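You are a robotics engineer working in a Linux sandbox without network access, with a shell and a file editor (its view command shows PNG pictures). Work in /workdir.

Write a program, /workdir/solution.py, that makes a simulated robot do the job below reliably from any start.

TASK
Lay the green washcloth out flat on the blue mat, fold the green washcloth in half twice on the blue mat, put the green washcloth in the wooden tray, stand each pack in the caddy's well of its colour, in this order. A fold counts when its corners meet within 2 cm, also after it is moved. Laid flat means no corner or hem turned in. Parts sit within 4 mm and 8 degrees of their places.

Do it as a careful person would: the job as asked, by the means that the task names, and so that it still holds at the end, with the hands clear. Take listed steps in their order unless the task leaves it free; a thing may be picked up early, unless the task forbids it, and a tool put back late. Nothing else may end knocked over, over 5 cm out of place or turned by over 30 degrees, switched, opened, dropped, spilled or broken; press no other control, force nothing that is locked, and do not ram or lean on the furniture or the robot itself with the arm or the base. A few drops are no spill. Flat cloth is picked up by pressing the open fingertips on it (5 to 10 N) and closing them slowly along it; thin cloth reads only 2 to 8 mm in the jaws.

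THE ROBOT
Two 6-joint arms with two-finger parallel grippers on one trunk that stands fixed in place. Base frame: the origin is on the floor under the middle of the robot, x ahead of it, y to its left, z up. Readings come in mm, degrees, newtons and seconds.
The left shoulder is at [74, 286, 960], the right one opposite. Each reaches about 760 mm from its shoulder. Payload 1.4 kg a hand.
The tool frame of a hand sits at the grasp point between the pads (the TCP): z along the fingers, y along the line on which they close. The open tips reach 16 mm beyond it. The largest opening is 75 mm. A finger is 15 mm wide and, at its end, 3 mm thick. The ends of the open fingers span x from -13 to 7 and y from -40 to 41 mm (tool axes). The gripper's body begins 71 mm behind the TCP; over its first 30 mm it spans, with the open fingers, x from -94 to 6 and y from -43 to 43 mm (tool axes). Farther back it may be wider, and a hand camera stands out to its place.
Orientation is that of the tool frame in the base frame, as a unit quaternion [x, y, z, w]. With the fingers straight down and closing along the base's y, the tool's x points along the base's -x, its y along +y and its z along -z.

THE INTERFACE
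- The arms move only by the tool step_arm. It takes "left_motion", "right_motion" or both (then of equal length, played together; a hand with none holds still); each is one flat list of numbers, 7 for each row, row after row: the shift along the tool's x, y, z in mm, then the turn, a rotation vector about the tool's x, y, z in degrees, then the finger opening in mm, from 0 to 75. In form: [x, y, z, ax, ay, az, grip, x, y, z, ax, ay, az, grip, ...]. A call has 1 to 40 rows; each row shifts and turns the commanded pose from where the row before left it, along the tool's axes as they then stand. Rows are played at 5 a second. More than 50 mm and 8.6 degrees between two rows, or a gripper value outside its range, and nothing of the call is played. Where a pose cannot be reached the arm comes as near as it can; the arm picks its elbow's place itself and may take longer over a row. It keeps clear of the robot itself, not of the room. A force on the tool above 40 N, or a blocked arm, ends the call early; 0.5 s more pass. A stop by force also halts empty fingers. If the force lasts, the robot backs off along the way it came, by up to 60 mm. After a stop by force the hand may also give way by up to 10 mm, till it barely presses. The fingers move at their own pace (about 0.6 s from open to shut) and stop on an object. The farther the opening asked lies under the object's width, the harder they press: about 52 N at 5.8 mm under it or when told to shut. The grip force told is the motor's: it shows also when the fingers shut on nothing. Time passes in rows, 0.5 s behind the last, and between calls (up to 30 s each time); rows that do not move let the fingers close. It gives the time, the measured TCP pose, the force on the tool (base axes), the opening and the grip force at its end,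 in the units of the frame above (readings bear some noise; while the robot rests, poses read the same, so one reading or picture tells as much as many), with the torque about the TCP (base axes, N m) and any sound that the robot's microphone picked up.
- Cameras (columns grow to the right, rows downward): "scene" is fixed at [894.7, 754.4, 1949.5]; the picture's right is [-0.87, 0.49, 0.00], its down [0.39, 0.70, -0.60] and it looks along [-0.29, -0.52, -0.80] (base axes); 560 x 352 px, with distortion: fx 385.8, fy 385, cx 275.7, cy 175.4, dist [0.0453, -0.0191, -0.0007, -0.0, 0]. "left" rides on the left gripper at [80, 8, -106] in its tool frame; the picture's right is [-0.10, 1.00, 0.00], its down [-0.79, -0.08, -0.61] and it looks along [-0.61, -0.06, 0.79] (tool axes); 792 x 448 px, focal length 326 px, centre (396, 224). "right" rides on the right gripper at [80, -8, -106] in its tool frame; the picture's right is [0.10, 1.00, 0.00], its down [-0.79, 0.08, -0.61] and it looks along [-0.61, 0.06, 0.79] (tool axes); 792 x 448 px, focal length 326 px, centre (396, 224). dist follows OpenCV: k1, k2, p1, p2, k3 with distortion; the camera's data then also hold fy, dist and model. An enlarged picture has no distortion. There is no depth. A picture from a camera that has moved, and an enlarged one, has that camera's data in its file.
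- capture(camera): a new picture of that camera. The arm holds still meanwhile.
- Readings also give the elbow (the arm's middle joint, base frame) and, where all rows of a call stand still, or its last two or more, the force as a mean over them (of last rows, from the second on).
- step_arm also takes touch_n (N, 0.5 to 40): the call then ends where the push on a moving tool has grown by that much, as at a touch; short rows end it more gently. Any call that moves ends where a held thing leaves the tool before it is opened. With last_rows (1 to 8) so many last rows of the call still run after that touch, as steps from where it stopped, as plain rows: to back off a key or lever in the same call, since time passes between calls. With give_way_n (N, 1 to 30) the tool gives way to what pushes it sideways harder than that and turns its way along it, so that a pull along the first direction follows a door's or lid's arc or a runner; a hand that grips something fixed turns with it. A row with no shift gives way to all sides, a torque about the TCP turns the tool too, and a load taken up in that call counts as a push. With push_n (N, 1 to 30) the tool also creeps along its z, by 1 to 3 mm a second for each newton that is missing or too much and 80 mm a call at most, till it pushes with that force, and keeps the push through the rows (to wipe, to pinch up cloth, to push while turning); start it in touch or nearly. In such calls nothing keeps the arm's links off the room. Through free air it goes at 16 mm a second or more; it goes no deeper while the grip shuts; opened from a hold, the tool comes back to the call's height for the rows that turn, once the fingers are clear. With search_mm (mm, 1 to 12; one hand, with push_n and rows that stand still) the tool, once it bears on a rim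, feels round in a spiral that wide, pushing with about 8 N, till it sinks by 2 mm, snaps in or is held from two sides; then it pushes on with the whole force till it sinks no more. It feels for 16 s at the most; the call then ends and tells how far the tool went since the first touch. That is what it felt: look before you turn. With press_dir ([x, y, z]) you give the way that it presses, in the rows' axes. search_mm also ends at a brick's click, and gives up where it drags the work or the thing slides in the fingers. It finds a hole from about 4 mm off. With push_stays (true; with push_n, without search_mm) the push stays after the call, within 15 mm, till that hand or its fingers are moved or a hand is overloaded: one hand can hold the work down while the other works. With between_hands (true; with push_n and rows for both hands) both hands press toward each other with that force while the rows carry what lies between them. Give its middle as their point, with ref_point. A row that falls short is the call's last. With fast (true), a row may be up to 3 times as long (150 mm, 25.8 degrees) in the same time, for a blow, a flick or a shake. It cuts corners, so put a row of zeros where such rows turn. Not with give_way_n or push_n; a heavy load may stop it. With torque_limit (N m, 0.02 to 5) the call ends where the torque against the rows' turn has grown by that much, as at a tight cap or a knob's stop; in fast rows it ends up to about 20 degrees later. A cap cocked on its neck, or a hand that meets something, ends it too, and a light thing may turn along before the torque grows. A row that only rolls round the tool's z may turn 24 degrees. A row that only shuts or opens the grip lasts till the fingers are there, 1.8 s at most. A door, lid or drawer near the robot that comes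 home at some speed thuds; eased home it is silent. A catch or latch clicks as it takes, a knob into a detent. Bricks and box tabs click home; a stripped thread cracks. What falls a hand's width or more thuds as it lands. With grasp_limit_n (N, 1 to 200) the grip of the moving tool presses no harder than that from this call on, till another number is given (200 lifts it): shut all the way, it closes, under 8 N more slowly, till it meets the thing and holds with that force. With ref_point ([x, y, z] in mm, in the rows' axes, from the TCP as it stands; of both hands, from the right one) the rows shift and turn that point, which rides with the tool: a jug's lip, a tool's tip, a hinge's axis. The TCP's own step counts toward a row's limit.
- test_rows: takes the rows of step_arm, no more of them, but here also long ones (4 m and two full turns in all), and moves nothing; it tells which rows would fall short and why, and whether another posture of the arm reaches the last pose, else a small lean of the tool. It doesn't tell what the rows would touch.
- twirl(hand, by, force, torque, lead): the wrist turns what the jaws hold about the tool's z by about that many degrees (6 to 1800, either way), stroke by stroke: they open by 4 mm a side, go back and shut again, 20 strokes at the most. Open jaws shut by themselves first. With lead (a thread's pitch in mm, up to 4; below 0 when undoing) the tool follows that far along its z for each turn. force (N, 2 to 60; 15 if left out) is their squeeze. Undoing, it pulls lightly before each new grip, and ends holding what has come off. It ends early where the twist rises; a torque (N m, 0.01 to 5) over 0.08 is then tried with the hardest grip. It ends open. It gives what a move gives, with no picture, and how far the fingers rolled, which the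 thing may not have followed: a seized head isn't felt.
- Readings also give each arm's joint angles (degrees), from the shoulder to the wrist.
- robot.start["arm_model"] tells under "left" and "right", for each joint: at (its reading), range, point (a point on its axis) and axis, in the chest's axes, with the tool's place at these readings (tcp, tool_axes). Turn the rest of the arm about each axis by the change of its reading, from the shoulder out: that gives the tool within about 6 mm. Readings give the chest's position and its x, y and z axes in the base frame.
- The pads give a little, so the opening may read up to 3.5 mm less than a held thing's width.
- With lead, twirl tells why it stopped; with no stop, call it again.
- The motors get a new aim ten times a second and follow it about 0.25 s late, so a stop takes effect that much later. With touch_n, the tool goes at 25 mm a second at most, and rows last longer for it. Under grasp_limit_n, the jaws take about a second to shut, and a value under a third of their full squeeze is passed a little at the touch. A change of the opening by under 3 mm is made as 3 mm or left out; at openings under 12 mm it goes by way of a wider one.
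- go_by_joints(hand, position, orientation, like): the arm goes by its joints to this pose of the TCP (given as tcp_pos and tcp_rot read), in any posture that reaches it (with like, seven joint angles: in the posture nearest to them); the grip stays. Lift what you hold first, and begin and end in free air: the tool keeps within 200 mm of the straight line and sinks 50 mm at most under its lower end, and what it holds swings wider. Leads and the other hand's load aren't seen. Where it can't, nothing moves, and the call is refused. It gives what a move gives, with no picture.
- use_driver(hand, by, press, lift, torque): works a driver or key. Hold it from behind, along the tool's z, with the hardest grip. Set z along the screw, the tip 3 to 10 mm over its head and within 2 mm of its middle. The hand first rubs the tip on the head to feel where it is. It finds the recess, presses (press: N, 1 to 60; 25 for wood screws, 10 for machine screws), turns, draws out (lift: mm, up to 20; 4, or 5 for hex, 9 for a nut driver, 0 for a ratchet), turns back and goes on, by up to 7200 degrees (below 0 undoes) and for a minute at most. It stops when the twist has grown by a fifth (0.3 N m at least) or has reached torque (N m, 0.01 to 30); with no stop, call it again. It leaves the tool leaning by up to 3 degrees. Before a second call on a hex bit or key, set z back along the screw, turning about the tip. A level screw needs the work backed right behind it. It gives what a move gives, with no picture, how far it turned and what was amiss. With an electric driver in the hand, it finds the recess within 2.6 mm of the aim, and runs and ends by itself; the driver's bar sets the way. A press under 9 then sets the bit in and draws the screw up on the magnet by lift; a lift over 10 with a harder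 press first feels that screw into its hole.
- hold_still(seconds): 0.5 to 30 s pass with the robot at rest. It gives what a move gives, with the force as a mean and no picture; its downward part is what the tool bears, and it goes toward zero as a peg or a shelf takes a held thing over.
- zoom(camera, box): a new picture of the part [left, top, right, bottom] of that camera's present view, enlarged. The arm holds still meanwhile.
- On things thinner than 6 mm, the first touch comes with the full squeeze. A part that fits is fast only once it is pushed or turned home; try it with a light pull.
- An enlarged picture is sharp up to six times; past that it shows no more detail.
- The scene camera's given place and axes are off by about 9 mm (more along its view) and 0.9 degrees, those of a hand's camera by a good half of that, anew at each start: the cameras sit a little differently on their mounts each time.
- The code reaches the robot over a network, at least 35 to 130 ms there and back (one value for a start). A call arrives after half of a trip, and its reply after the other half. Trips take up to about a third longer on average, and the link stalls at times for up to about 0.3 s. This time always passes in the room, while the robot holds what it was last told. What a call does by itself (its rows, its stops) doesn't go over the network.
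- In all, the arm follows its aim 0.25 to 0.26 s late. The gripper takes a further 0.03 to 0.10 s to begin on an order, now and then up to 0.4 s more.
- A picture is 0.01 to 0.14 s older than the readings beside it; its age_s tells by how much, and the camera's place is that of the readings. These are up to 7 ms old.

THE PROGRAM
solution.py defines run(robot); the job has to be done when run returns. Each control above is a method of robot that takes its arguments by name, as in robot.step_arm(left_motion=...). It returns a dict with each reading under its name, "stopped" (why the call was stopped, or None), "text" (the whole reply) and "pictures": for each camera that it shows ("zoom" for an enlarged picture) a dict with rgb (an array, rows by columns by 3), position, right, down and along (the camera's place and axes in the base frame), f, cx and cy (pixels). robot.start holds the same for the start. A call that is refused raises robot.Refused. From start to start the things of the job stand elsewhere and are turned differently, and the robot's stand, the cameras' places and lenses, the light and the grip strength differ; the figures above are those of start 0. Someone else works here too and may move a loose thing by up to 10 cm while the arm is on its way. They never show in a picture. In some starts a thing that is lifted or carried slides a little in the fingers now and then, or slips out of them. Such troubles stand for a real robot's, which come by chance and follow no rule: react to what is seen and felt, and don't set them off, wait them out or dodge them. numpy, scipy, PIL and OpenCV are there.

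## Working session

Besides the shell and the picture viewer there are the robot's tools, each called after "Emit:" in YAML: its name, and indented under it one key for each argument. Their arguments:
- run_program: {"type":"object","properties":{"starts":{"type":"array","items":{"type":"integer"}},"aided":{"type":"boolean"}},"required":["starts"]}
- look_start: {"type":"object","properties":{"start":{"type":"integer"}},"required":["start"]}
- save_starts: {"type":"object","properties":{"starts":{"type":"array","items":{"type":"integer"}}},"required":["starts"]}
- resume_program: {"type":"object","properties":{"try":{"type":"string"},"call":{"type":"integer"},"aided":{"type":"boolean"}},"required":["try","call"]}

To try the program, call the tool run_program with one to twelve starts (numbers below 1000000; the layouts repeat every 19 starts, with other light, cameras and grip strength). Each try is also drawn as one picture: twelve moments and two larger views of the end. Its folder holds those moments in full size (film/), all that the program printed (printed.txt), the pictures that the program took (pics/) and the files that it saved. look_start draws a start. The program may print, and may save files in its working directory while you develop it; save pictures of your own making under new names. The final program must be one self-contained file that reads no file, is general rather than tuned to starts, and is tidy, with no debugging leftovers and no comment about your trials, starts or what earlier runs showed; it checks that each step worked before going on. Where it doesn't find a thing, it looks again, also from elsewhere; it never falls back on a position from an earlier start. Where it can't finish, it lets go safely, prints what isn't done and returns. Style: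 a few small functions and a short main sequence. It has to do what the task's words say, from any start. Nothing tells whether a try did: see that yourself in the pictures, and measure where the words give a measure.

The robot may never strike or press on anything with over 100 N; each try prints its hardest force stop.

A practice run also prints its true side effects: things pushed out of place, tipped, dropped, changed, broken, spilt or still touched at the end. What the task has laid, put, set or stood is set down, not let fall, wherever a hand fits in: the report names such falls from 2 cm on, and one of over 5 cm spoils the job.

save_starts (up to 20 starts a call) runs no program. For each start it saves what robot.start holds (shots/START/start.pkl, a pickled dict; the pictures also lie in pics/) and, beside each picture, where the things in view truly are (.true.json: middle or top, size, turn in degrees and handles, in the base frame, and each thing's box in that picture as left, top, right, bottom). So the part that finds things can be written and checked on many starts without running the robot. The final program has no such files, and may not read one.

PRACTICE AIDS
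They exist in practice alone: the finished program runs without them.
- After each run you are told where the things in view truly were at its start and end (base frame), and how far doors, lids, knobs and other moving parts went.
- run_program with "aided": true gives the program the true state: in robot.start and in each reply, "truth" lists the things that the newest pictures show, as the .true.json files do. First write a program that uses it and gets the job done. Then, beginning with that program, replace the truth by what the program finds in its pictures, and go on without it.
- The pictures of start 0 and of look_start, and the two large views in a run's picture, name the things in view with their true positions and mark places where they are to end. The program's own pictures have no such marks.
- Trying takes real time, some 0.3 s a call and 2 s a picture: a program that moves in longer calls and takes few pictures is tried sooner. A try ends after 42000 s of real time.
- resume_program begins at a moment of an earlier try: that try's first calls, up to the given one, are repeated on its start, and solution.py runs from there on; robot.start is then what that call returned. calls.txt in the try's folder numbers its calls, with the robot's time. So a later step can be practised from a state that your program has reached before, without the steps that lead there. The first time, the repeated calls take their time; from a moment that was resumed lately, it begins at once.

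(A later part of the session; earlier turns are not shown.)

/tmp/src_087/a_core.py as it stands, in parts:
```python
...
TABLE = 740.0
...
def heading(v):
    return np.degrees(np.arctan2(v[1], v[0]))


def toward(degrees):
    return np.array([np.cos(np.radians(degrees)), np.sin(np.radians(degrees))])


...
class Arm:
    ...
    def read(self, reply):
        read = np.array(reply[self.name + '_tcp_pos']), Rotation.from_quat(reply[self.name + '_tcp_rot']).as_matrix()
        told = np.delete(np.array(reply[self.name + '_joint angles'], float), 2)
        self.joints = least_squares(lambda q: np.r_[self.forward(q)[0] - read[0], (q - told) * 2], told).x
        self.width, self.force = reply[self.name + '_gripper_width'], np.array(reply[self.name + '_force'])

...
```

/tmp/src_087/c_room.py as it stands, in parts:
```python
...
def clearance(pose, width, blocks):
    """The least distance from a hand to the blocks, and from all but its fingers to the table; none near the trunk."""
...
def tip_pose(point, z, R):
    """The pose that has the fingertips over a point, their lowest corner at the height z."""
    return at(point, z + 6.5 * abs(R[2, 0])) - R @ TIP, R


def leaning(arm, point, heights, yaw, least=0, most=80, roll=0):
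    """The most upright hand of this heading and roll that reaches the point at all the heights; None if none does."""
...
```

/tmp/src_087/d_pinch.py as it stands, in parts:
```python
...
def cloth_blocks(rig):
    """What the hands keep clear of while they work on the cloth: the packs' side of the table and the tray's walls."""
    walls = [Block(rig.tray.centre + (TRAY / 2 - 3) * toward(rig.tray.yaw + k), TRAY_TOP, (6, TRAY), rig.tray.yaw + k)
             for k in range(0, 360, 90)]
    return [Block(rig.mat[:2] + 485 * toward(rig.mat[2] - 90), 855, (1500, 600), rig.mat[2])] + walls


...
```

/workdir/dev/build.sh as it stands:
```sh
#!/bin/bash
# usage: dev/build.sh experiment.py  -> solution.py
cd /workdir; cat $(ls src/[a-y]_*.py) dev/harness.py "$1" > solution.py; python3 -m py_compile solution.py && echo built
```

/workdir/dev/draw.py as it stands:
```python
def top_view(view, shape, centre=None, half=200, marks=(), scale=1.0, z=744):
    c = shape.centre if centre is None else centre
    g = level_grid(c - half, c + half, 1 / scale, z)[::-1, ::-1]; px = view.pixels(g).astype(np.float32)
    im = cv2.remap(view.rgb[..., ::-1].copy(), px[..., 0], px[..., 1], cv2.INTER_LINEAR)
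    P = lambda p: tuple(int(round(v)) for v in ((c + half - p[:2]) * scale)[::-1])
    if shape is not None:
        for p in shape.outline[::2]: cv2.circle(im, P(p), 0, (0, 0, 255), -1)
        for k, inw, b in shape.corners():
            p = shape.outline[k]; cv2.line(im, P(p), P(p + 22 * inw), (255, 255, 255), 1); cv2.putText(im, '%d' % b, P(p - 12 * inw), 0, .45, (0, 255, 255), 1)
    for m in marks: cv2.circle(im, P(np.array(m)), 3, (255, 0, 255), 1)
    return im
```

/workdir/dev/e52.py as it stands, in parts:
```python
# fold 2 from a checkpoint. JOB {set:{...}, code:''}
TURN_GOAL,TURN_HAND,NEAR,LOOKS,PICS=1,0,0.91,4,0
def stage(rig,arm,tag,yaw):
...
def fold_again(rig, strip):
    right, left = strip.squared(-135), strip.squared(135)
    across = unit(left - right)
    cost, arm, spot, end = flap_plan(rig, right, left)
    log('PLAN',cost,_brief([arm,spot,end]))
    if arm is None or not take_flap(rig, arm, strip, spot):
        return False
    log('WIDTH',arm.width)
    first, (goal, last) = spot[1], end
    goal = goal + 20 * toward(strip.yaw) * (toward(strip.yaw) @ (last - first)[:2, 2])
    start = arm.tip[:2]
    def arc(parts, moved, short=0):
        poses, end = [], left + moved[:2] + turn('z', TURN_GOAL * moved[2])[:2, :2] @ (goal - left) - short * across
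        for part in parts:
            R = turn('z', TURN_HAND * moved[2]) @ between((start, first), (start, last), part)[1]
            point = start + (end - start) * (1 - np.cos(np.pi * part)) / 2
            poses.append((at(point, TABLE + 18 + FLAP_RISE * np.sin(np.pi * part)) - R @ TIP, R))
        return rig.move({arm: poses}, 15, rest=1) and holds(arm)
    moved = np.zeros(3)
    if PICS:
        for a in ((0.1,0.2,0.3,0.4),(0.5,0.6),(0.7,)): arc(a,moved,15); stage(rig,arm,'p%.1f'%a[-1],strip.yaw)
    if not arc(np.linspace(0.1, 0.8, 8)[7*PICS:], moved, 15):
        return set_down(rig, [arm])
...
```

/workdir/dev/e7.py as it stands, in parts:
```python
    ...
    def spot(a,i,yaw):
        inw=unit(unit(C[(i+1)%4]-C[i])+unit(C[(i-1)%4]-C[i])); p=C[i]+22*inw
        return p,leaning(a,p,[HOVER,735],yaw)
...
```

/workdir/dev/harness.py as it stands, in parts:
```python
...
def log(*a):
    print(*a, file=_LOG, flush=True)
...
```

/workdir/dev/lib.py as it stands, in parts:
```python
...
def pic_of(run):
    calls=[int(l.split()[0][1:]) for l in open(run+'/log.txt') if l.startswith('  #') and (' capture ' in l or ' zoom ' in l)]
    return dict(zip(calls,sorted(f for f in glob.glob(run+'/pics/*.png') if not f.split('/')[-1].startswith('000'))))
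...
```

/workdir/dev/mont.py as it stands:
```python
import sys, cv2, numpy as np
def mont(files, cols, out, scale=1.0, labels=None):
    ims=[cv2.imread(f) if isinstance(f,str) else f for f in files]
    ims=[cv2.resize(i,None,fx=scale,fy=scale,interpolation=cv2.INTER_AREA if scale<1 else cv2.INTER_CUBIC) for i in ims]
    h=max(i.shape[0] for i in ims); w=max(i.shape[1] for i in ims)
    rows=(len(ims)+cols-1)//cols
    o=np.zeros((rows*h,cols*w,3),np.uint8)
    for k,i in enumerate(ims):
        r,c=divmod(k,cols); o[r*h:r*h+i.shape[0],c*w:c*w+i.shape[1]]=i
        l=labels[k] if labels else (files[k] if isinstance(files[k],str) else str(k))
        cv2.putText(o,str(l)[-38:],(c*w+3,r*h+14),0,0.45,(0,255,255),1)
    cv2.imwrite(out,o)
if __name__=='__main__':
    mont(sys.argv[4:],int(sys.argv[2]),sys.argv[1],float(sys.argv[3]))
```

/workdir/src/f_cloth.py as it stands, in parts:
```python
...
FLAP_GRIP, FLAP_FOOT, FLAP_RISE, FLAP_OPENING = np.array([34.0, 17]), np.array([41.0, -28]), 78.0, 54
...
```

View /tmp/m.png

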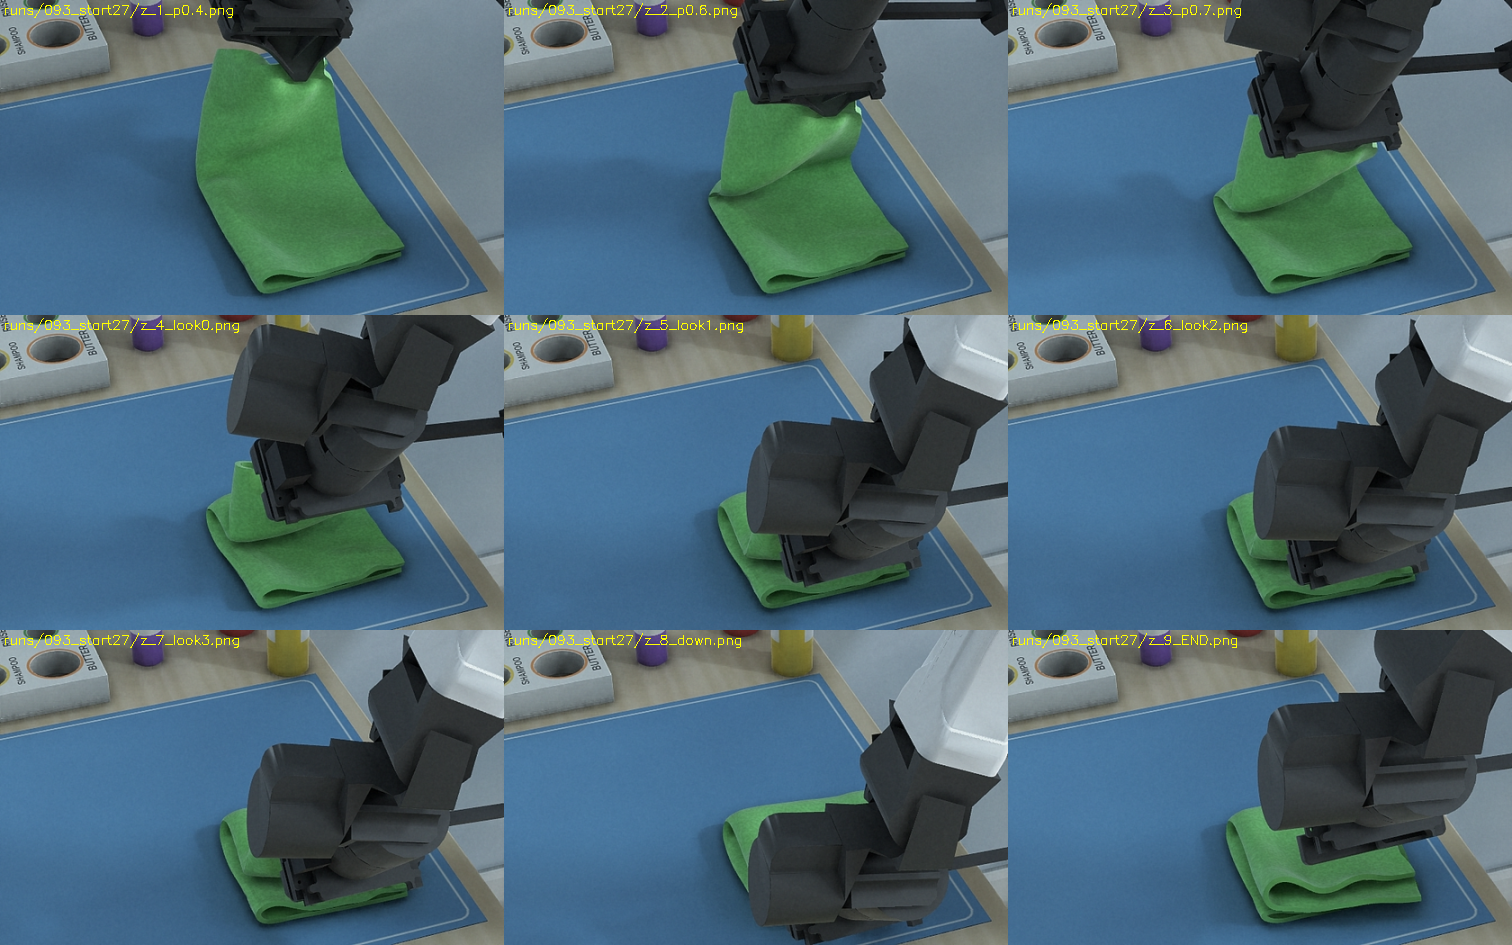

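```bash
cd /workdir && cat src/c_room.py; cat dev/endstat.py; python3 dev/endstat.py '092*' 2>&1 | tail -30
```

```text
# ---------------------------------------------------------------- keeping clear

class Block:
    """An upright box with rounded edges that stands on the table; a cylinder has no size, only a radius."""

    def __init__(self, centre, top, size=(0, 0), yaw=0.0, radius=0.0):
        self.centre, self.top, self.radius = np.array(centre[:2], float), top, radius
        self.size, self.yaw = np.array(size, float), yaw

    def distance(self, points):
        out = np.abs((points[..., :2] - self.centre) @ turn('z', self.yaw)[:2, :2]) - self.size / 2
        side = norm(np.maximum(out, 0)) + np.minimum(out.max(-1), 0) - self.radius
        above = points[..., 2] - self.top
        return np.where((side > 0) & (above > 0), np.hypot(side, above), np.maximum(side, above))


TRUNK = [Block((-338, 0), 855, (1000, 850)), Block((60, 300), 1026, radius=64), Block((60, -300), 1026, radius=64)]


def box_points(xs, ys, zs, step=14):
    axes = [np.linspace(a, b, int(np.ceil(abs(b - a) / step)) + 1) for a, b in (xs, ys, zs)]
    return np.array(list(itertools.product(*axes)))


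def hand_shape(width, shapes={}):
    """Points of the fingers and of the rest of the hand, in the tool frame."""
    half = int(np.ceil(width / 2))
    if half not in shapes:
        finger = np.concatenate([box_points((back, 7), (half, half + thick), (z, z), 9) for z, back, thick in
                                 ((16, -7, 3), (5, -12, 4), (-8, -17, 7), (-22, -23, 11), (-36, -32, 15), (-50, -42, 19))])
        wide = max(45, half + 24)
        body = np.concatenate([box_points((-94, 7), (-wide, wide), (-62, -62)), box_points((-94, 7), (-wide, wide), (-90, -90), 25),
                               box_points((-78, -10), (-34, 34), (-200, -115), 34), box_points((-10, 76), (0, 0), (-122, -122)),
                               box_points((72, 102), (-22, 22), (-130, -98), 16)])
        shapes[half] = np.concatenate([finger, finger * [1, -1, 1]]), body
    return shapes[half]


def hand_points(pose, width):
    return [pose[0] + part @ pose[1].T for part in hand_shape(width)]


def clearance(pose, width, blocks):
    """The least distance from a hand to the blocks, and from all but its fingers to the table; none near the trunk."""
    fingers, body = hand_points(pose, width)
    points = np.concatenate([fingers, body])
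    needed = np.where((points - pose[0]) @ pose[1][:, 0] > 10, 6, 23)      # the camera may come closer
    if any((block.distance(points) < needed).any() for block in TRUNK):
        return -100.0
    return min([body[:, 2].min() - TABLE] + [block.distance(points).min() for block in blocks])


def tip_pose(point, z, R):
    """The pose that has the fingertips over a point, their lowest corner at the height z."""
    return at(point, z + 6.5 * abs(R[2, 0])) - R @ TIP, R


def leaning(arm, point, heights, yaw, least=0, most=80, roll=0):
    """The most upright hand of this heading and roll that reaches the point at all the heights; None if none does."""
    away = 1 if abs(wrap(yaw - arm.bearing(point))) <= 90 else -1
    for tilt in range(least, most + 1, 3):
        R = turn('z', yaw) @ turn('x', roll) @ facing(0, away * tilt)
        if all(arm.reaches(tip_pose(point, z, R)) for z in heights):
            return R
    return None


def tilt_of(R):
    return np.degrees(np.arccos(np.clip(-R[2, 2], -1, 1)))


def yaw_of(R):
    return heading(R[:, 1]) - 90


def hand_poses(arm, point, heights, yaw, blocks, width, slack=60, period=360):
    """Hand orientations that work at a point, as (cost, R): the nearer the heading and the more upright, the cheaper."""
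    found = []
    for flip, off in itertools.product(range(0, 360, period), range(-slack, slack + 1, 15)):
        R = leaning(arm, point, heights, yaw + flip + off)
        if R is not None and all(clearance(tip_pose(point, z, R), width, blocks) > 9 for z in heights):
            roll = abs(wrap(yaw_of(R) - arm.bearing(point)))
            found.append((abs(off) + 0.6 * tilt_of(R) + 0.3 * max(0, roll - 60), R))
    return sorted(found, key=lambda item: item[0])


# pad and tray corner offsets in the pad's own axes (x away from the open edge, y toward the ends), layers L1..L4
exec(open('/workdir/dev/lib.py').read())
import re
T=lambda l:np.array(eval(re.search(r'\[\[.*?\]\]',l)[0]),float); mid=lambda l:np.array(re.search(r'mid \[(.*?)\]',l)[1].split(),float)
sp=lambda P:max(norm(x-y) for x in P for y in P); f=lambda v:'(%3.0f,%3.0f)'%tuple(v); rows=[]; quiet='-q' in sys.argv
def own(C,m): return (C[:,:2]-C[:,:2].mean(0))@turn('z',heading(m[:2]-C[:,:2].mean(0))+45)[:2,:2]
def three(P): return np.r_[P[1]-P[0],P[2]-P[3],(P[2]+P[3]-P[0]-P[1])/2]
for run in sorted(r for p in sys.argv[1:] for r in glob.glob('runs/'+p)):
  L=open(run+'/log.txt').read().split('\n')
  for k in [i for i,l in enumerate(L) if l.startswith('into_tray') and 'True' in l]:
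    j=max(i for i in range(k) if L[i].startswith('CHECKPOINT into_tray'))
    lb=[l for l in L[:j] if l.startswith('TRUE')][-1]; le=[l for l in L[k:] if l.startswith('TRUE')][0]; B,E=T(lb),T(le); o=np.argsort(B[:,2]); b,e=own(B[o],mid(lb)),own(E[o],mid(le))
    rows.append((b,e))
    if not quiet: print(run[5:].ljust(11),'pad 2-1,3-4,flap',*map(f,three(b).reshape(3,2)),'sp %2.0f'%sp(b),'| tray',*map(f,three(e).reshape(3,2)),'sp %2.0f'%sp(e))
B,E=(np.array([three(r[i]) for r in rows]) for i in (0,1))
for n,X in (('pad',B),('tray',E),('change',E-B)): print(n.ljust(6),'mean',X.mean(0).round(1),'sd',X.std(0).round(1))
print('slope',np.round([np.polyfit(B[:,i],E[:,i],1)[0] for i in range(6)],2),'r',np.round([np.corrcoef(B[:,i],E[:,i])[0,1] for i in range(6)],2))
P=np.array([r[1] for r in rows]); s=np.array([sp(p) for p in P]); print('tray spreads',np.sort(s).round().astype(int),'ok %.2f'%np.mean(s<=20))
Q=P.copy(); Q[:,2:]-=E.mean(0)[4:]; print('flap nulled ',np.sort([sp(p) for p in Q]).round().astype(int))
print('all nulled  ',np.sort([sp(p) for p in P-P.mean(0)]).round().astype(int))
092_start27 pad 2-1,3-4,flap ( -3,  1) ( -0, 13) (  7, 23) sp 31 | tray ( -6, -7) (  7, 10) (-10, 16) sp 25
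092_start28 pad 2-1,3-4,flap ( -2, -1) (  1, 10) (  5, -0) sp 10 | tray (  1,  1) (  4,  4) (-10,  0) sp 12
092_start29 pad 2-1,3-4,flap (  4,  5) ( -6,  1) (  7,  5) sp 14 | tray ( 10, 11) ( -2,  2) (  0,  3) sp 15
092_start30 pad 2-1,3-4,flap (  7, 10) ( -7, -2) (  8, 17) sp 27 | tray ( 16, 26) ( -3, -2) (  8, 24) sp 42
092_start38 pad 2-1,3-4,flap (  6,  6) ( -2,  0) (  5,  6) sp 12 | tray (-13,  5) (  2, -4) ( -6,  6) sp 16
092_start39 pad 2-1,3-4,flap (  6,  8) ( -3, -1) (  4,  8) sp 15 | tray ( -3,  5) ( -2, -2) ( -2,  9) sp 13
092_start43 pad 2-1,3-4,flap (  3,  2) ( -1,  4) (  1, -4) sp  7 | tray ( -7, -2) (  3, -1) (-11, -0) sp 16
092_start44 pad 2-1,3-4,flap (  2,  1) (  7, 17) (  4, 16) sp 26 | tray (  2, 28) (  5, 10) (-18, 20) sp 41
pad    mean [ 2.8  3.9 -1.5  5.4  5.   8.9] sd [3.4 3.6 4.1 6.6 2.  8.5]
tray   mean [ 0.3  8.4  1.7  2.2 -5.9  9.8] sd [ 8.9 11.9  3.2  4.8  7.4  8.7]
change mean [ -2.6   4.5   3.3  -3.2 -10.9   0.9] sd [ 8.7 10.9  2.3  2.8  6.5  4. ]
slope [0.6 1.4 0.7 0.7 2.  0.9] r [0.2 0.4 0.8 0.9 0.5 0.9]
tray spreads [12 13 15 16 16 25 41 42] ok 0.62
flap nulled  [ 6 13 13 14 15 15 30 37]
all nulled   [ 7 13 14 15 18 18 25 35]
```

```bash
cd /workdir && python3 - <<'E'
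s=open('dev/e52.py').read()
s=s.replace("TURN_GOAL,TURN_HAND,NEAR,LOOKS,PICS=1,0,0.91,4,0","TURN_GOAL,TURN_HAND,NEAR,LOOKS,PICS,PITCH=1,0,0.91,4,0,None")
s=s.replace("""    first, (goal, last) = spot[1], end
""","""    first, (goal, last) = spot[1], end
    if PITCH is not None:
        want=np.degrees(np.arcsin(abs(first[2,0])))+PITCH; yaw=heading(left-right)-90
        for least in range(int(want),-1,-3):
            R=leaning(arm,goal,(TABLE+15,TABLE+100),yaw,least,60,roll=-50)
            if R is not None and clearance(tip_pose(goal,TABLE+15,R),FLAP_OPENING,cloth_blocks(rig))>4: last=R; log('PITCH',want,least,clearance(tip_pose(goal,TABLE+15,R),FLAP_OPENING,cloth_blocks(rig))); break
""")
open('dev/e52.py','w').write(s)
E
dev/build.sh dev/e52.py
cat > dev/queue.json <<'E'
[{"set":{}},{"set":{"PITCH":0,"PICS":1}},{"set":{"PITCH":15}},{"set":{"TURN_HAND":1}},{"set":{}},{"set":{"PITCH":0}},{"set":{"PITCH":15}}]
E
cat > dev/stages.sh <<'E'
for r in "$@"; do echo "== ${r#runs/} $(grep -hE '^(JOB|PITCH|WIDTH|Trace|.*Error)' $r/log.txt | cut -c1-120 | tr '\n' ' ')"; grep -E '^STAGE (look0|down|END)' $r/log.txt | cut -c7-200; done
E
chmod +x dev/stages.sh
```

```text
built
```

Emit:
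resume_program:
  try: "runs/092_start39"
  call: 111
  aided: true

```text
start 39: the program ran to its end; ended at 232 s after 30 calls; force stops 0; side effects: none; picture: runs/097_start39/film.png
truly, at the start (base frame, mm): green washcloth middle [315.0, 285.0, 755.0], its own corners [[396.0, 279.0, 746.0], [376.0, 213.0, 746.0], [237.0, 152.0, 743.0], [226.0, 402.0, 743.0]], 51% lying open; blue mat top [428.0, -50.0, 741.0], turned -90.0 degrees; towel basket top [619.0, 265.0, 745.0], turned -101.0 degrees; baby shampoo bottle middle [342.0, -408.0, 795.0], turned 54.0 degrees; hair rinse bottle middle [486.0, -530.0, 790.0], turned -167.0 degrees; curl spray can middle [360.0, -256.0, 792.0], turned 46.0 degrees; hair butter jar middle [401.0, -521.0, 767.0], turned -141.0 degrees; scalp oil bottle middle [380.0, -339.0, 775.0], turned 165.0 degrees; hair foam bottle middle [241.0, -537.0, 782.0], turned -132.0 degrees; white hair wash caddy middle [488.0, -360.0, 755.0], turned -90.0 degrees
truly, at the end (base frame, mm): green washcloth middle [367.0, 69.0, 753.0], its own corners [[330.0, 148.0, 749.0], [323.0, 143.0, 744.0], [328.0, 136.0, 762.0], [330.0, 149.0, 760.0]], 27% lying open; blue mat top [428.0, -50.0, 741.0], turned -90.0 degrees; towel basket top [619.0, 265.0, 745.0], turned -101.0 degrees; baby shampoo bottle middle [342.0, -408.0, 795.0], turned 54.0 degrees; hair rinse bottle middle [486.0, -530.0, 790.0], turned -167.0 degrees; curl spray can middle [360.0, -256.0, 792.0], turned 46.0 degrees; hair butter jar middle [401.0, -521.0, 767.0], turned -141.0 degrees; scalp oil bottle middle [380.0, -339.0, 775.0], turned 165.0 degrees; hair foam bottle middle [241.0, -537.0, 782.0], turned -132.0 degrees; wooden tray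 middle [619.0, 265.0, 760.0], turned -101.0 degrees; white hair wash caddy middle [488.0, -360.0, 755.0], turned -90.0 degrees
```

Emit:
resume_program:
  try: "runs/092_start39"
  call: 111
  aided: true

```text
start 39: the program ran to its end; ended at 232 s after 43 calls; force stops 0; side effects: none; picture: runs/098_start39/film.png
truly, at the start (base frame, mm): green washcloth middle [315.0, 285.0, 755.0], its own corners [[396.0, 279.0, 746.0], [376.0, 213.0, 746.0], [237.0, 152.0, 743.0], [226.0, 402.0, 743.0]], 51% lying open; blue mat top [428.0, -50.0, 741.0], turned -90.0 degrees; towel basket top [619.0, 265.0, 745.0], turned -101.0 degrees; baby shampoo bottle middle [342.0, -408.0, 795.0], turned 54.0 degrees; hair rinse bottle middle [486.0, -530.0, 790.0], turned -167.0 degrees; curl spray can middle [360.0, -256.0, 792.0], turned 46.0 degrees; hair butter jar middle [401.0, -521.0, 767.0], turned -141.0 degrees; scalp oil bottle middle [380.0, -339.0, 775.0], turned 165.0 degrees; hair foam bottle middle [241.0, -537.0, 782.0], turned -132.0 degrees; white hair wash caddy middle [488.0, -360.0, 755.0], turned -90.0 degrees
truly, at the end (base frame, mm): green washcloth middle [376.0, 61.0, 753.0], its own corners [[325.0, 130.0, 749.0], [318.0, 123.0, 744.0], [329.0, 129.0, 765.0], [326.0, 134.0, 758.0]], 27% lying open; blue mat top [428.0, -50.0, 741.0], turned -90.0 degrees; towel basket top [619.0, 265.0, 745.0], turned -101.0 degrees; baby shampoo bottle middle [342.0, -408.0, 795.0], turned 54.0 degrees; hair rinse bottle middle [486.0, -530.0, 790.0], turned -167.0 degrees; curl spray can middle [360.0, -256.0, 792.0], turned 46.0 degrees; hair butter jar middle [401.0, -521.0, 767.0], turned -141.0 degrees; scalp oil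 bottle middle [380.0, -339.0, 775.0], turned 165.0 degrees; hair foam bottle middle [241.0, -537.0, 782.0], turned -132.0 degrees; white hair wash caddy middle [488.0, -360.0, 755.0], turned -90.0 degrees; wooden tray middle [619.0, 265.0, 760.0], turned -101.0 degrees
```

Emit:
resume_program:
  try: "runs/092_start39"
  call: 111
  aided: true

```text
start 39: the program ran to its end; ended at 227 s after 22 calls; force stops 0; side effects: none; picture: runs/099_start39/film.png
truly, at the start (base frame, mm): green washcloth middle [315.0, 285.0, 755.0], its own corners [[396.0, 279.0, 746.0], [376.0, 213.0, 746.0], [237.0, 152.0, 743.0], [226.0, 402.0, 743.0]], 51% lying open; blue mat top [428.0, -50.0, 741.0], turned -90.0 degrees; towel basket top [619.0, 265.0, 745.0], turned -101.0 degrees; baby shampoo bottle middle [342.0, -408.0, 795.0], turned 54.0 degrees; hair rinse bottle middle [486.0, -530.0, 790.0], turned -167.0 degrees; curl spray can middle [360.0, -256.0, 792.0], turned 46.0 degrees; hair butter jar middle [401.0, -521.0, 767.0], turned -141.0 degrees; scalp oil bottle middle [380.0, -339.0, 775.0], turned 165.0 degrees; hair foam bottle middle [241.0, -537.0, 782.0], turned -132.0 degrees; white hair wash caddy middle [488.0, -360.0, 755.0], turned -90.0 degrees
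truly, at the end (base frame, mm): green washcloth middle [376.0, 55.0, 753.0], its own corners [[315.0, 117.0, 749.0], [309.0, 109.0, 744.0], [323.0, 119.0, 763.0], [321.0, 123.0, 757.0]], 27% lying open; blue mat top [428.0, -50.0, 741.0], turned -90.0 degrees; towel basket top [619.0, 265.0, 745.0], turned -101.0 degrees; baby shampoo bottle middle [342.0, -408.0, 795.0], turned 54.0 degrees; hair rinse bottle middle [486.0, -530.0, 790.0], turned -167.0 degrees; curl spray can middle [360.0, -256.0, 792.0], turned 46.0 degrees; hair butter jar middle [401.0, -521.0, 767.0], turned -141.0 degrees; scalp oil bottle middle [380.0, -339.0, 775.0], turned 165.0 degrees; hair foam bottle middle [241.0, -537.0, 782.0], turned -132.0 degrees; white hair wash caddy middle [488.0, -360.0, 755.0], turned -90.0 degrees; wooden tray middle [619.0, 265.0, 760.0], turned -101.0 degrees
```

Emit:
resume_program:
  try: "runs/092_start39"
  call: 111
  aided: true

```text
start 39: the program ran to its end; ended at 232 s after 30 calls; force stops 0; side effects: none; picture: runs/100_start39/film.png
truly, at the start (base frame, mm): green washcloth middle [315.0, 285.0, 755.0], its own corners [[396.0, 279.0, 746.0], [376.0, 213.0, 746.0], [237.0, 152.0, 743.0], [226.0, 402.0, 743.0]], 51% lying open; blue mat top [428.0, -50.0, 741.0], turned -90.0 degrees; towel basket top [619.0, 265.0, 745.0], turned -101.0 degrees; baby shampoo bottle middle [342.0, -408.0, 795.0], turned 54.0 degrees; hair rinse bottle middle [486.0, -530.0, 790.0], turned -167.0 degrees; curl spray can middle [360.0, -256.0, 792.0], turned 46.0 degrees; hair butter jar middle [401.0, -521.0, 767.0], turned -141.0 degrees; scalp oil bottle middle [380.0, -339.0, 775.0], turned 165.0 degrees; hair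 foam bottle middle [241.0, -537.0, 782.0], turned -132.0 degrees; white hair wash caddy middle [488.0, -360.0, 755.0], turned -90.0 degrees
truly, at the end (base frame, mm): green washcloth middle [369.0, 56.0, 753.0], its own corners [[323.0, 130.0, 750.0], [316.0, 124.0, 744.0], [322.0, 122.0, 762.0], [323.0, 131.0, 757.0]], 27% lying open; blue mat top [428.0, -50.0, 741.0], turned -90.0 degrees; towel basket top [619.0, 265.0, 745.0], turned -101.0 degrees; baby shampoo bottle middle [342.0, -408.0, 795.0], turned 54.0 degrees; hair rinse bottle middle [486.0, -530.0, 790.0], turned -167.0 degrees; curl spray can middle [360.0, -256.0, 792.0], turned 46.0 degrees; hair butter jar middle [401.0, -521.0, 767.0], turned -141.0 degrees; scalp oil bottle middle [380.0, -339.0, 775.0], turned 165.0 degrees; hair foam bottle middle [241.0, -537.0, 782.0], turned -132.0 degrees; white hair wash caddy middle [488.0, -360.0, 755.0], turned -90.0 degrees; wooden tray middle [619.0, 265.0, 760.0], turned -101.0 degrees
```

```bash
cd /workdir; dev/stages.sh runs/09[7-9]* runs/100*
```

```text
== 097_start39 JOB {'set': {}} WIDTH 6.8 
look0   yaw -5 L1 at (327,112) tip (41,-43|61)  L2(6,5|8) L3(21,-42|74) L4(18,-43|65) sp 50
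down    yaw -16 L1 at (339,146) tip (39,-32|22)  L2(6,6|10) L3(18,-31|35) L4(15,-33|27) sp 40
END     yaw -16 L1 at (334,146) tip (37,-12|113)  L2(5,7|9) L3(5,8|20) L4(7,-5|22) sp 13
== 098_start39 JOB {'set': {'PITCH': 0, 'PICS': 1}} WIDTH 7.0 PITCH 17.8612896490326 17 23.784433107275845 
look0   yaw -3 L1 at (327,109) tip (42,-40|58)  L2(6,7|7) L3(15,-43|67) L4(19,-49|60) sp 58
down    yaw -6 L1 at (329,124) tip (46,-26|20)  L2(6,7|11) L3(19,-28|32) L4(23,-37|25) sp 47
END     yaw -6 L1 at (329,126) tip (33,-13|114)  L2(6,8|9) L3(7,12|18) L4(10,7|25) sp 14
== 099_start39 JOB {'set': {'PITCH': 15}} WIDTH 7.7 PITCH 32.8612896490326 32 18.280375705293977 
look0   yaw -3 L1 at (326,107) tip (46,-39|59)  L2(6,7|7) L3(15,-39|72) L4(24,-47|70) sp 57
down    yaw -2 L1 at (324,109) tip (52,-26|22)  L2(6,6|12) L3(19,-19|32) L4(30,-29|34) sp 43
END     yaw -2 L1 at (320,112) tip (36,-12|111)  L2(6,8|9) L3(12,14|17) L4(14,10|23) sp 18
== 100_start39 JOB {'set': {'TURN_HAND': 1}} WIDTH 8.1 
look0   yaw -3 L1 at (326,108) tip (40,-43|62)  L2(5,6|7) L3(15,-35|80) L4(19,-37|71) sp 46
down    yaw -10 L1 at (332,132) tip (37,-29|23)  L2(5,6|9) L3(12,-25|35) L4(15,-23|27) sp 32
END     yaw -10 L1 at (327,127) tip (42,-5|114)  L2(6,7|10) L3(6,8|17) L4(6,-1|22) sp 10
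```

```bash
cd /workdir
cat dev/lib.py; cat > /tmp/hov.py <<'E'
exec(open('/workdir/dev/lib.py').read())
import re
ims=[]
for run in sorted(glob.glob('runs/092*'))+sorted(glob.glob('runs/088*')):
    L=open(run+'/log.txt').read().split('\n'); P=pic_of(run)
    for j,l in enumerate(L):
        if l.startswith('CHECKPOINT into_tray'):
            k=next(int(re.search(r'#(\d+)',x)[1]) for x in L[j:] if "capture" in x and 'left' in x)
            sp=[x for x in L[:j] if x.startswith('TRUE')][-1].split()[-1]
            im=cv2.imread(P[k])[60:448,150:650].copy(); cv2.putText(im,run[5:]+' sp '+sp,(4,18),0,.6,(0,255,255),1); ims.append(im)
ims=ims[:12]
cv2.imwrite('/tmp/m.png',np.vstack([np.hstack(ims[i:i+4]) for i in range(0,12,4)]))
E
python3 /tmp/hov.py
```

```text
import json,glob,pickle,os,sys
exec(''.join(open(f).read() for f in sorted(glob.glob('/workdir/src/[a-y]_*.py'))))
sys.path.insert(0,'/workdir/dev')
from mont import mont
np.set_printoptions(suppress=True,linewidth=220,precision=1)
def pic(path):
    d=json.load(open(path[:-4]+'.json')); d['rgb']=cv2.imread(path)[...,::-1].copy(); return d
def undump(d,arms=None):
    v=View(dict(rgb=d['rgb'],f=d['focal'][0],cx=d['centre'][0]+.5,cy=d['centre'][1]+.5),(d['place'],d['axes']))
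    v.joints,v.way,v.width=d['joints'],d['way'],d['width']; v.arm=arms[d['arm']] if arms else Arm(d['arm'] or 'left'); return v
def arms_of(ck):
    d=pickle.load(open(ck,'rb')); A={}
    for s in d['arms']: a=Arm(s['name']); a.errors=np.r_[s['errors'],0,0][:17]; a.lens=s.get('lens'); A[a.name]=a
    return A,d
def run_view(path,arm,width=0):
    """a View with the calibrated pose, from a picture saved by a run"""
    d=pic(path); v=View(d); R=v.axes@arm.mount[1].T; U,_,W=np.linalg.svd(R); R=U@W
    q=arm.inverse((v.place-R@arm.mount[0],R)); v.place,v.axes=arm.camera_pose(arm.true_pose(q,0,arm.errors)); v.arm,v.joints,v.way,v.width=arm,q,np.zeros(6),width
    return v
exec(open('/workdir/dev/draw.py').read())

def rig_of(run):
    A,d=arms_of(sorted(glob.glob(run+'/ck_lay_flat1.pkl'))[0]); rig=Rig.__new__(Rig); rig.__dict__.update(d['rig']); rig.left,rig.right=rig.arms=A['left'],A['right']
    t=rig.tray; rig.tray=Shape.__new__(Shape); rig.tray.__dict__.update(t); w=rig.wall; rig.wall=Block([0,0],0); rig.wall.__dict__.update(w); return rig

def pic_of(run):
    calls=[int(l.split()[0][1:]) for l in open(run+'/log.txt') if l.startswith('  #') and (' capture ' in l or ' zoom ' in l)]
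    return dict(zip(calls,sorted(f for f in glob.glob(run+'/pics/*.png') if not f.split('/')[-1].startswith('000'))))
def shape_of(run,n):
    d,C=pickle.load(open(run+'/sh_%02d.pkl'%n,'rb')); s=Shape.__new__(Shape); s.__dict__.update(d); return s,C
def rect(v,c,half=110,step=0.7,z=747):
    g=level_grid(c-half,c+half,step,z)[::-1,::-1]; px=v.pixels(g).astype(np.float32)
    return cv2.remap(v.rgb[...,::-1].copy(),px[...,0],px[...,1],cv2.INTER_LINEAR),lambda p:tuple(int(round(x)) for x in ((c+half-p[:2])/step)[::-1])
def realigns(run):
    """each realign call of a run: stage, shape, true corners, view, point, fit"""
    import re
    rig=rig_of(run); P=pic_of(run); n=call=w=0; stage=''
    for l in open(run+'/log.txt'):
        if l.startswith('SEE'): n=int(l.split()[1])
        if l.startswith('CHECKPOINT'): stage=l.split()[1]; k=0
        if l.startswith('  #'):
            call=int(l.split()[0][1:]); m=re.findall(r' w(-?[\d.]+)',l); w=float(m[0]) if m else w
        if l.startswith('realign'):
            f=P[call]; arm=rig.left if 'left' in f else rig.right; s,C=shape_of(run,n); k+=1
            yield stage,k,s,C,run_view(f,arm,w),np.array(eval(re.search(r'\) (\[.*?\]) 100',l)[1])),eval(l.split('->')[1])
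```

View /tmp/m.png

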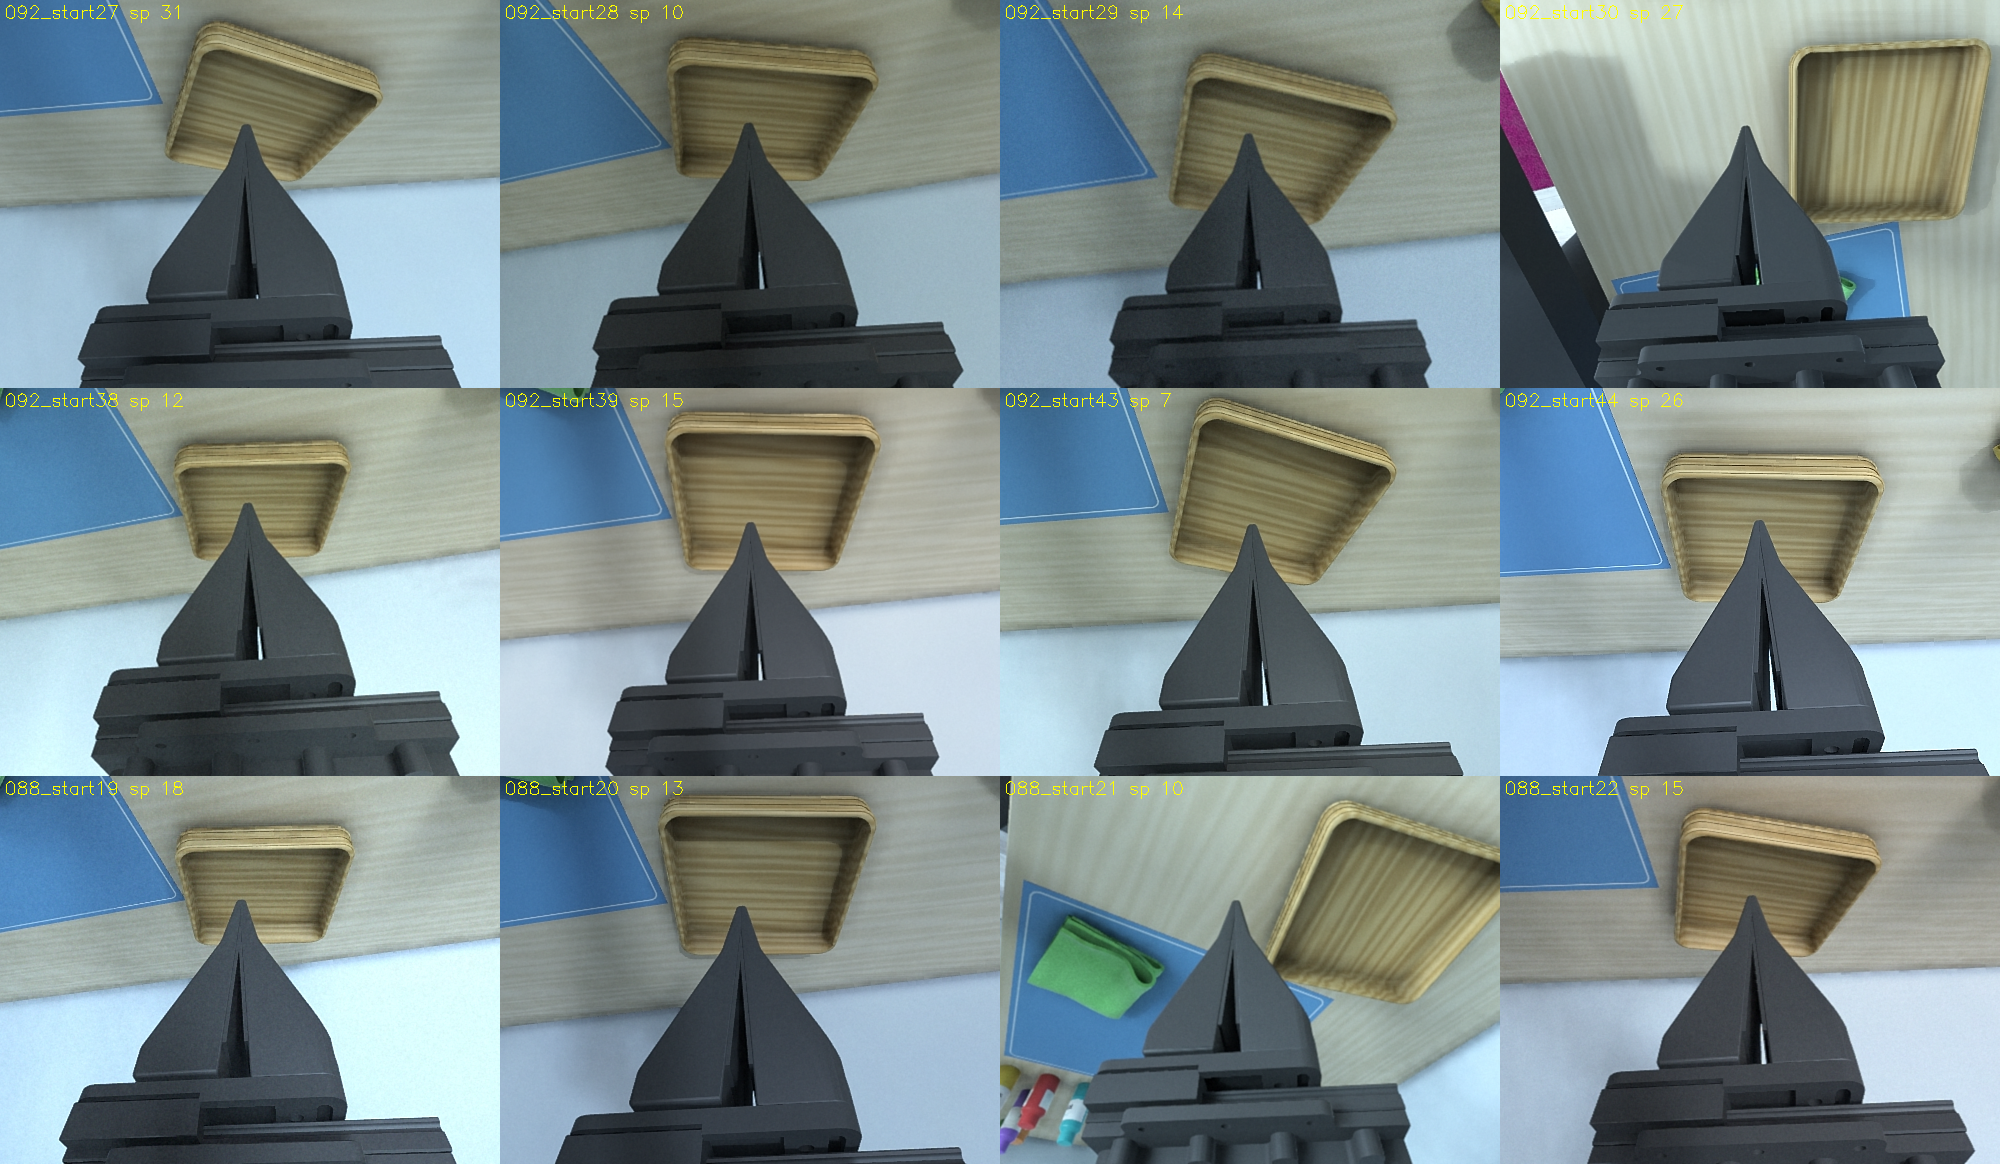

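```bash
cd /workdir && cat > /tmp/hov.py <<'E'
exec(open('/workdir/dev/lib.py').read())
import re
ims=[]
for run in sorted(glob.glob('runs/092*')):
    L=open(run+'/log.txt').read().split('\n'); P=pic_of(run)
    for j,l in enumerate(L):
        if l.startswith('CHECKPOINT into_tray'):
            i=next(i for i in range(j,len(L)) if L[i].startswith('realign')); k=int(re.search(r'#(\d+)',L[i-1])[1])
            sp=[x for x in L[:j] if x.startswith('TRUE')][-1].split()[-1]
            im=cv2.resize(cv2.imread(P[k])[40:260,260:540],None,fx=1.5,fy=1.5,interpolation=cv2.INTER_CUBIC); cv2.putText(im,run[5:]+' sp '+sp,(4,18),0,.6,(0,255,255),1); ims.append(im)
cv2.imwrite('/tmp/m.png',np.vstack([np.hstack(ims[i:i+4]) for i in range(0,8,4)]))
E
python3 /tmp/hov.py
```

```text
(no output)
```

View /tmp/m.png

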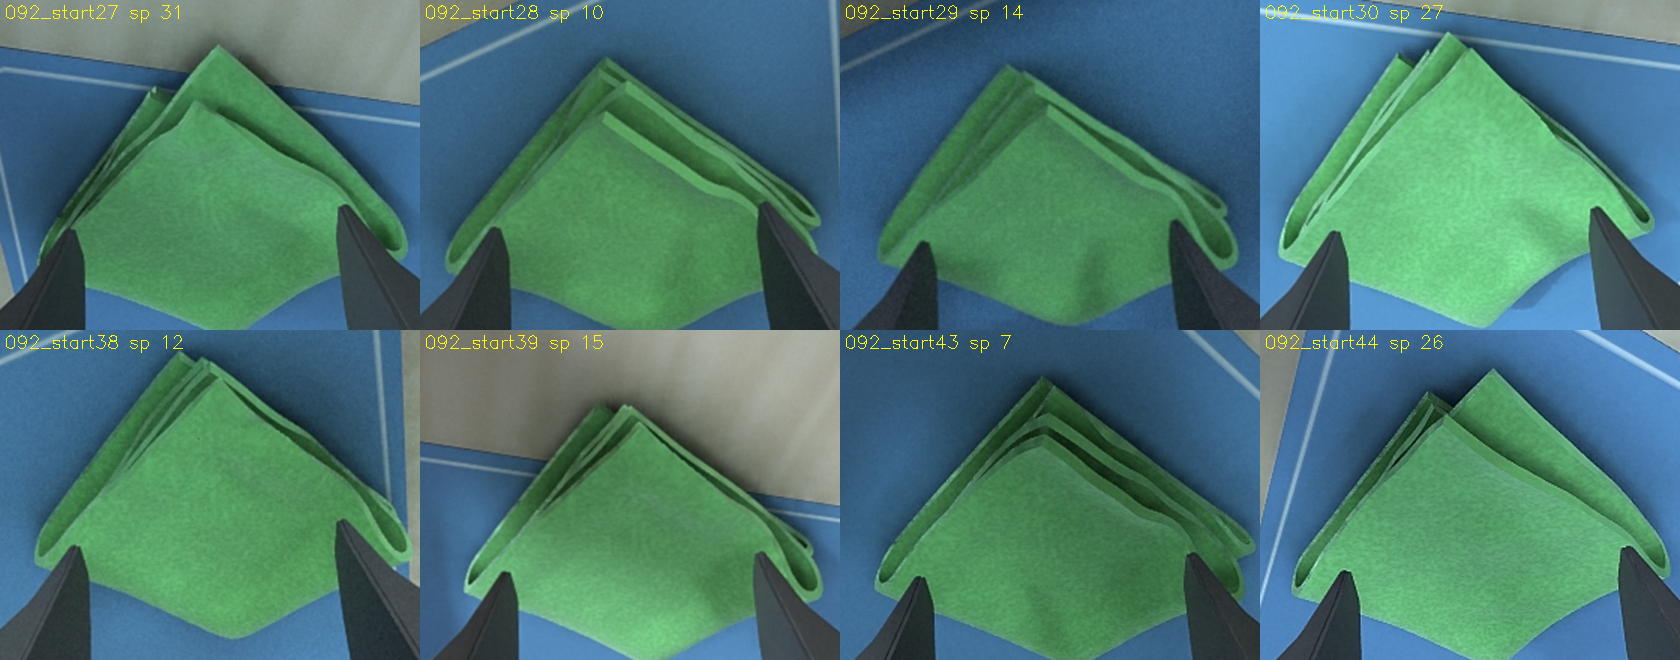

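```bash
cd /workdir && cat > dev/diagstat.py <<'E'
exec(open('/workdir/dev/endstat.py').read().split("B,E=(np.array")[0].replace("quiet='-q' in sys.argv","quiet=True").replace("rows.append((b,e))","rows.append((b,e,run))"))
d,a=toward(135),toward(45)
for b,e,run in rows:
    if max(sp(b),sp(e))>17: print(run[5:].ljust(12),'pad sp %2.0f diag %2.0f anti %2.0f'%(sp(b),np.ptp(b@d),np.ptp(b@a)),(b@a).round().astype(int),'| tray sp %2.0f diag %2.0f anti %2.0f'%(sp(e),np.ptp(e@d),np.ptp(e@a)),(e@d).round().astype(int),(e@a).round().astype(int))
print(len(rows))
E
python3 dev/diagstat.py '076*' '081*' '082*' '088*' '092*' 2>&1 | tail -30; cat dev/old_side_view.py
```

```text
076_start12  pad sp 15 diag 10 anti 14 [-1 -6  8 -1] | tray sp 101 diag 78 anti 69 [-53   9  24  20] [-45  24  20   2]
076_start14  pad sp  8 diag  8 anti  5 [-1  3 -2  0] | tray sp 18 diag  6 anti 17 [-4  0  2  2] [-11  -1   7   5]
076_start4   pad sp 63 diag 38 anti 61 [ 34  -4  -3 -27] | tray sp 55 diag 52 anti 32 [-33  19  11   3] [ -4  13   9 -19]
076_start9   pad sp 23 diag 22 anti 12 [-5 -4  8  1] | tray sp 20 diag 14 anti 20 [  4   4   3 -10] [-9 -5 11  4]
082_start12  pad sp 21 diag  9 anti 21 [-11  -3   9   5] | tray sp 14 diag  5 anti 13 [-1  2  1 -3] [-5 -7  6  6]
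088_start19  pad sp 18 diag 14 anti 18 [-10   0   8   2] | tray sp 28 diag 22 anti 25 [-13   4   9   0] [ 14  -2  -2 -11]
088_start20  pad sp 13 diag  3 anti 13 [-9  4  3  2] | tray sp 51 diag 38 anti 41 [-23   1   8  15] [-26  15   4   8]
088_start23  pad sp 17 diag  9 anti 15 [-1 -3 10 -5] | tray sp 17 diag 12 anti 16 [-5 -2  7  1] [  6   1   3 -10]
088_start24  pad sp 22 diag  4 anti 22 [-12  -3   6  10] | tray sp 65 diag 35 anti 56 [-24   5   8  11] [-40  15  16   9]
092_start27  pad sp 31 diag 17 anti 27 [-10 -11  15   6] | tray sp 25 diag 20 anti 15 [ -9 -10  10   8] [ 2 -7  8 -3]
092_start30  pad sp 27 diag  9 anti 26 [-15  -3   5  12] | tray sp 42 diag 15 anti 39 [-9 -2  6  5] [-26   4  10  13]
092_start44  pad sp 26 diag 12 anti 24 [-8 -6 15 -1] | tray sp 41 diag 37 anti 22 [-22  -4  15  12] [-12  10   6  -4]
26
def side_view(rig, arm, point, azimuth, rise, blocks):
    """The handiest pose from which a camera sees a point from a heading and so many degrees above it; None if there is none."""
    view = blank_view(arm, parked(arm))
    free, (place, axes), options = ~hidden_by_hand(view, 45), arm.camera_mount(arm.errors), []
    for distance, off, tilt in itertools.product(range(160, 401, 40), range(-105, 106, 15), range(0, 57, 8)):
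        view.place = point + distance * at(toward(azimuth) * toward(rise)[0], toward(rise)[1])
        R = facing(arm.bearing(view.place) + off, tilt)
        view.axes = R @ axes
        pixel = view.pixels(point)
        if view.inside(pixel, 50) and free[int(pixel[1]), int(pixel[0])]:
            options.append((distance + abs(off) / 2 + tilt / 2, (view.place - R @ place, R)))
    for _, pose in sorted(options, key=lambda option: option[0]):
        if (pose[0] + pose[1] @ TIP)[2] > TABLE + 60 and arm.reaches(pose, 5) and clearance(pose, 0, blocks) > 20:
            return pose
    return None
```

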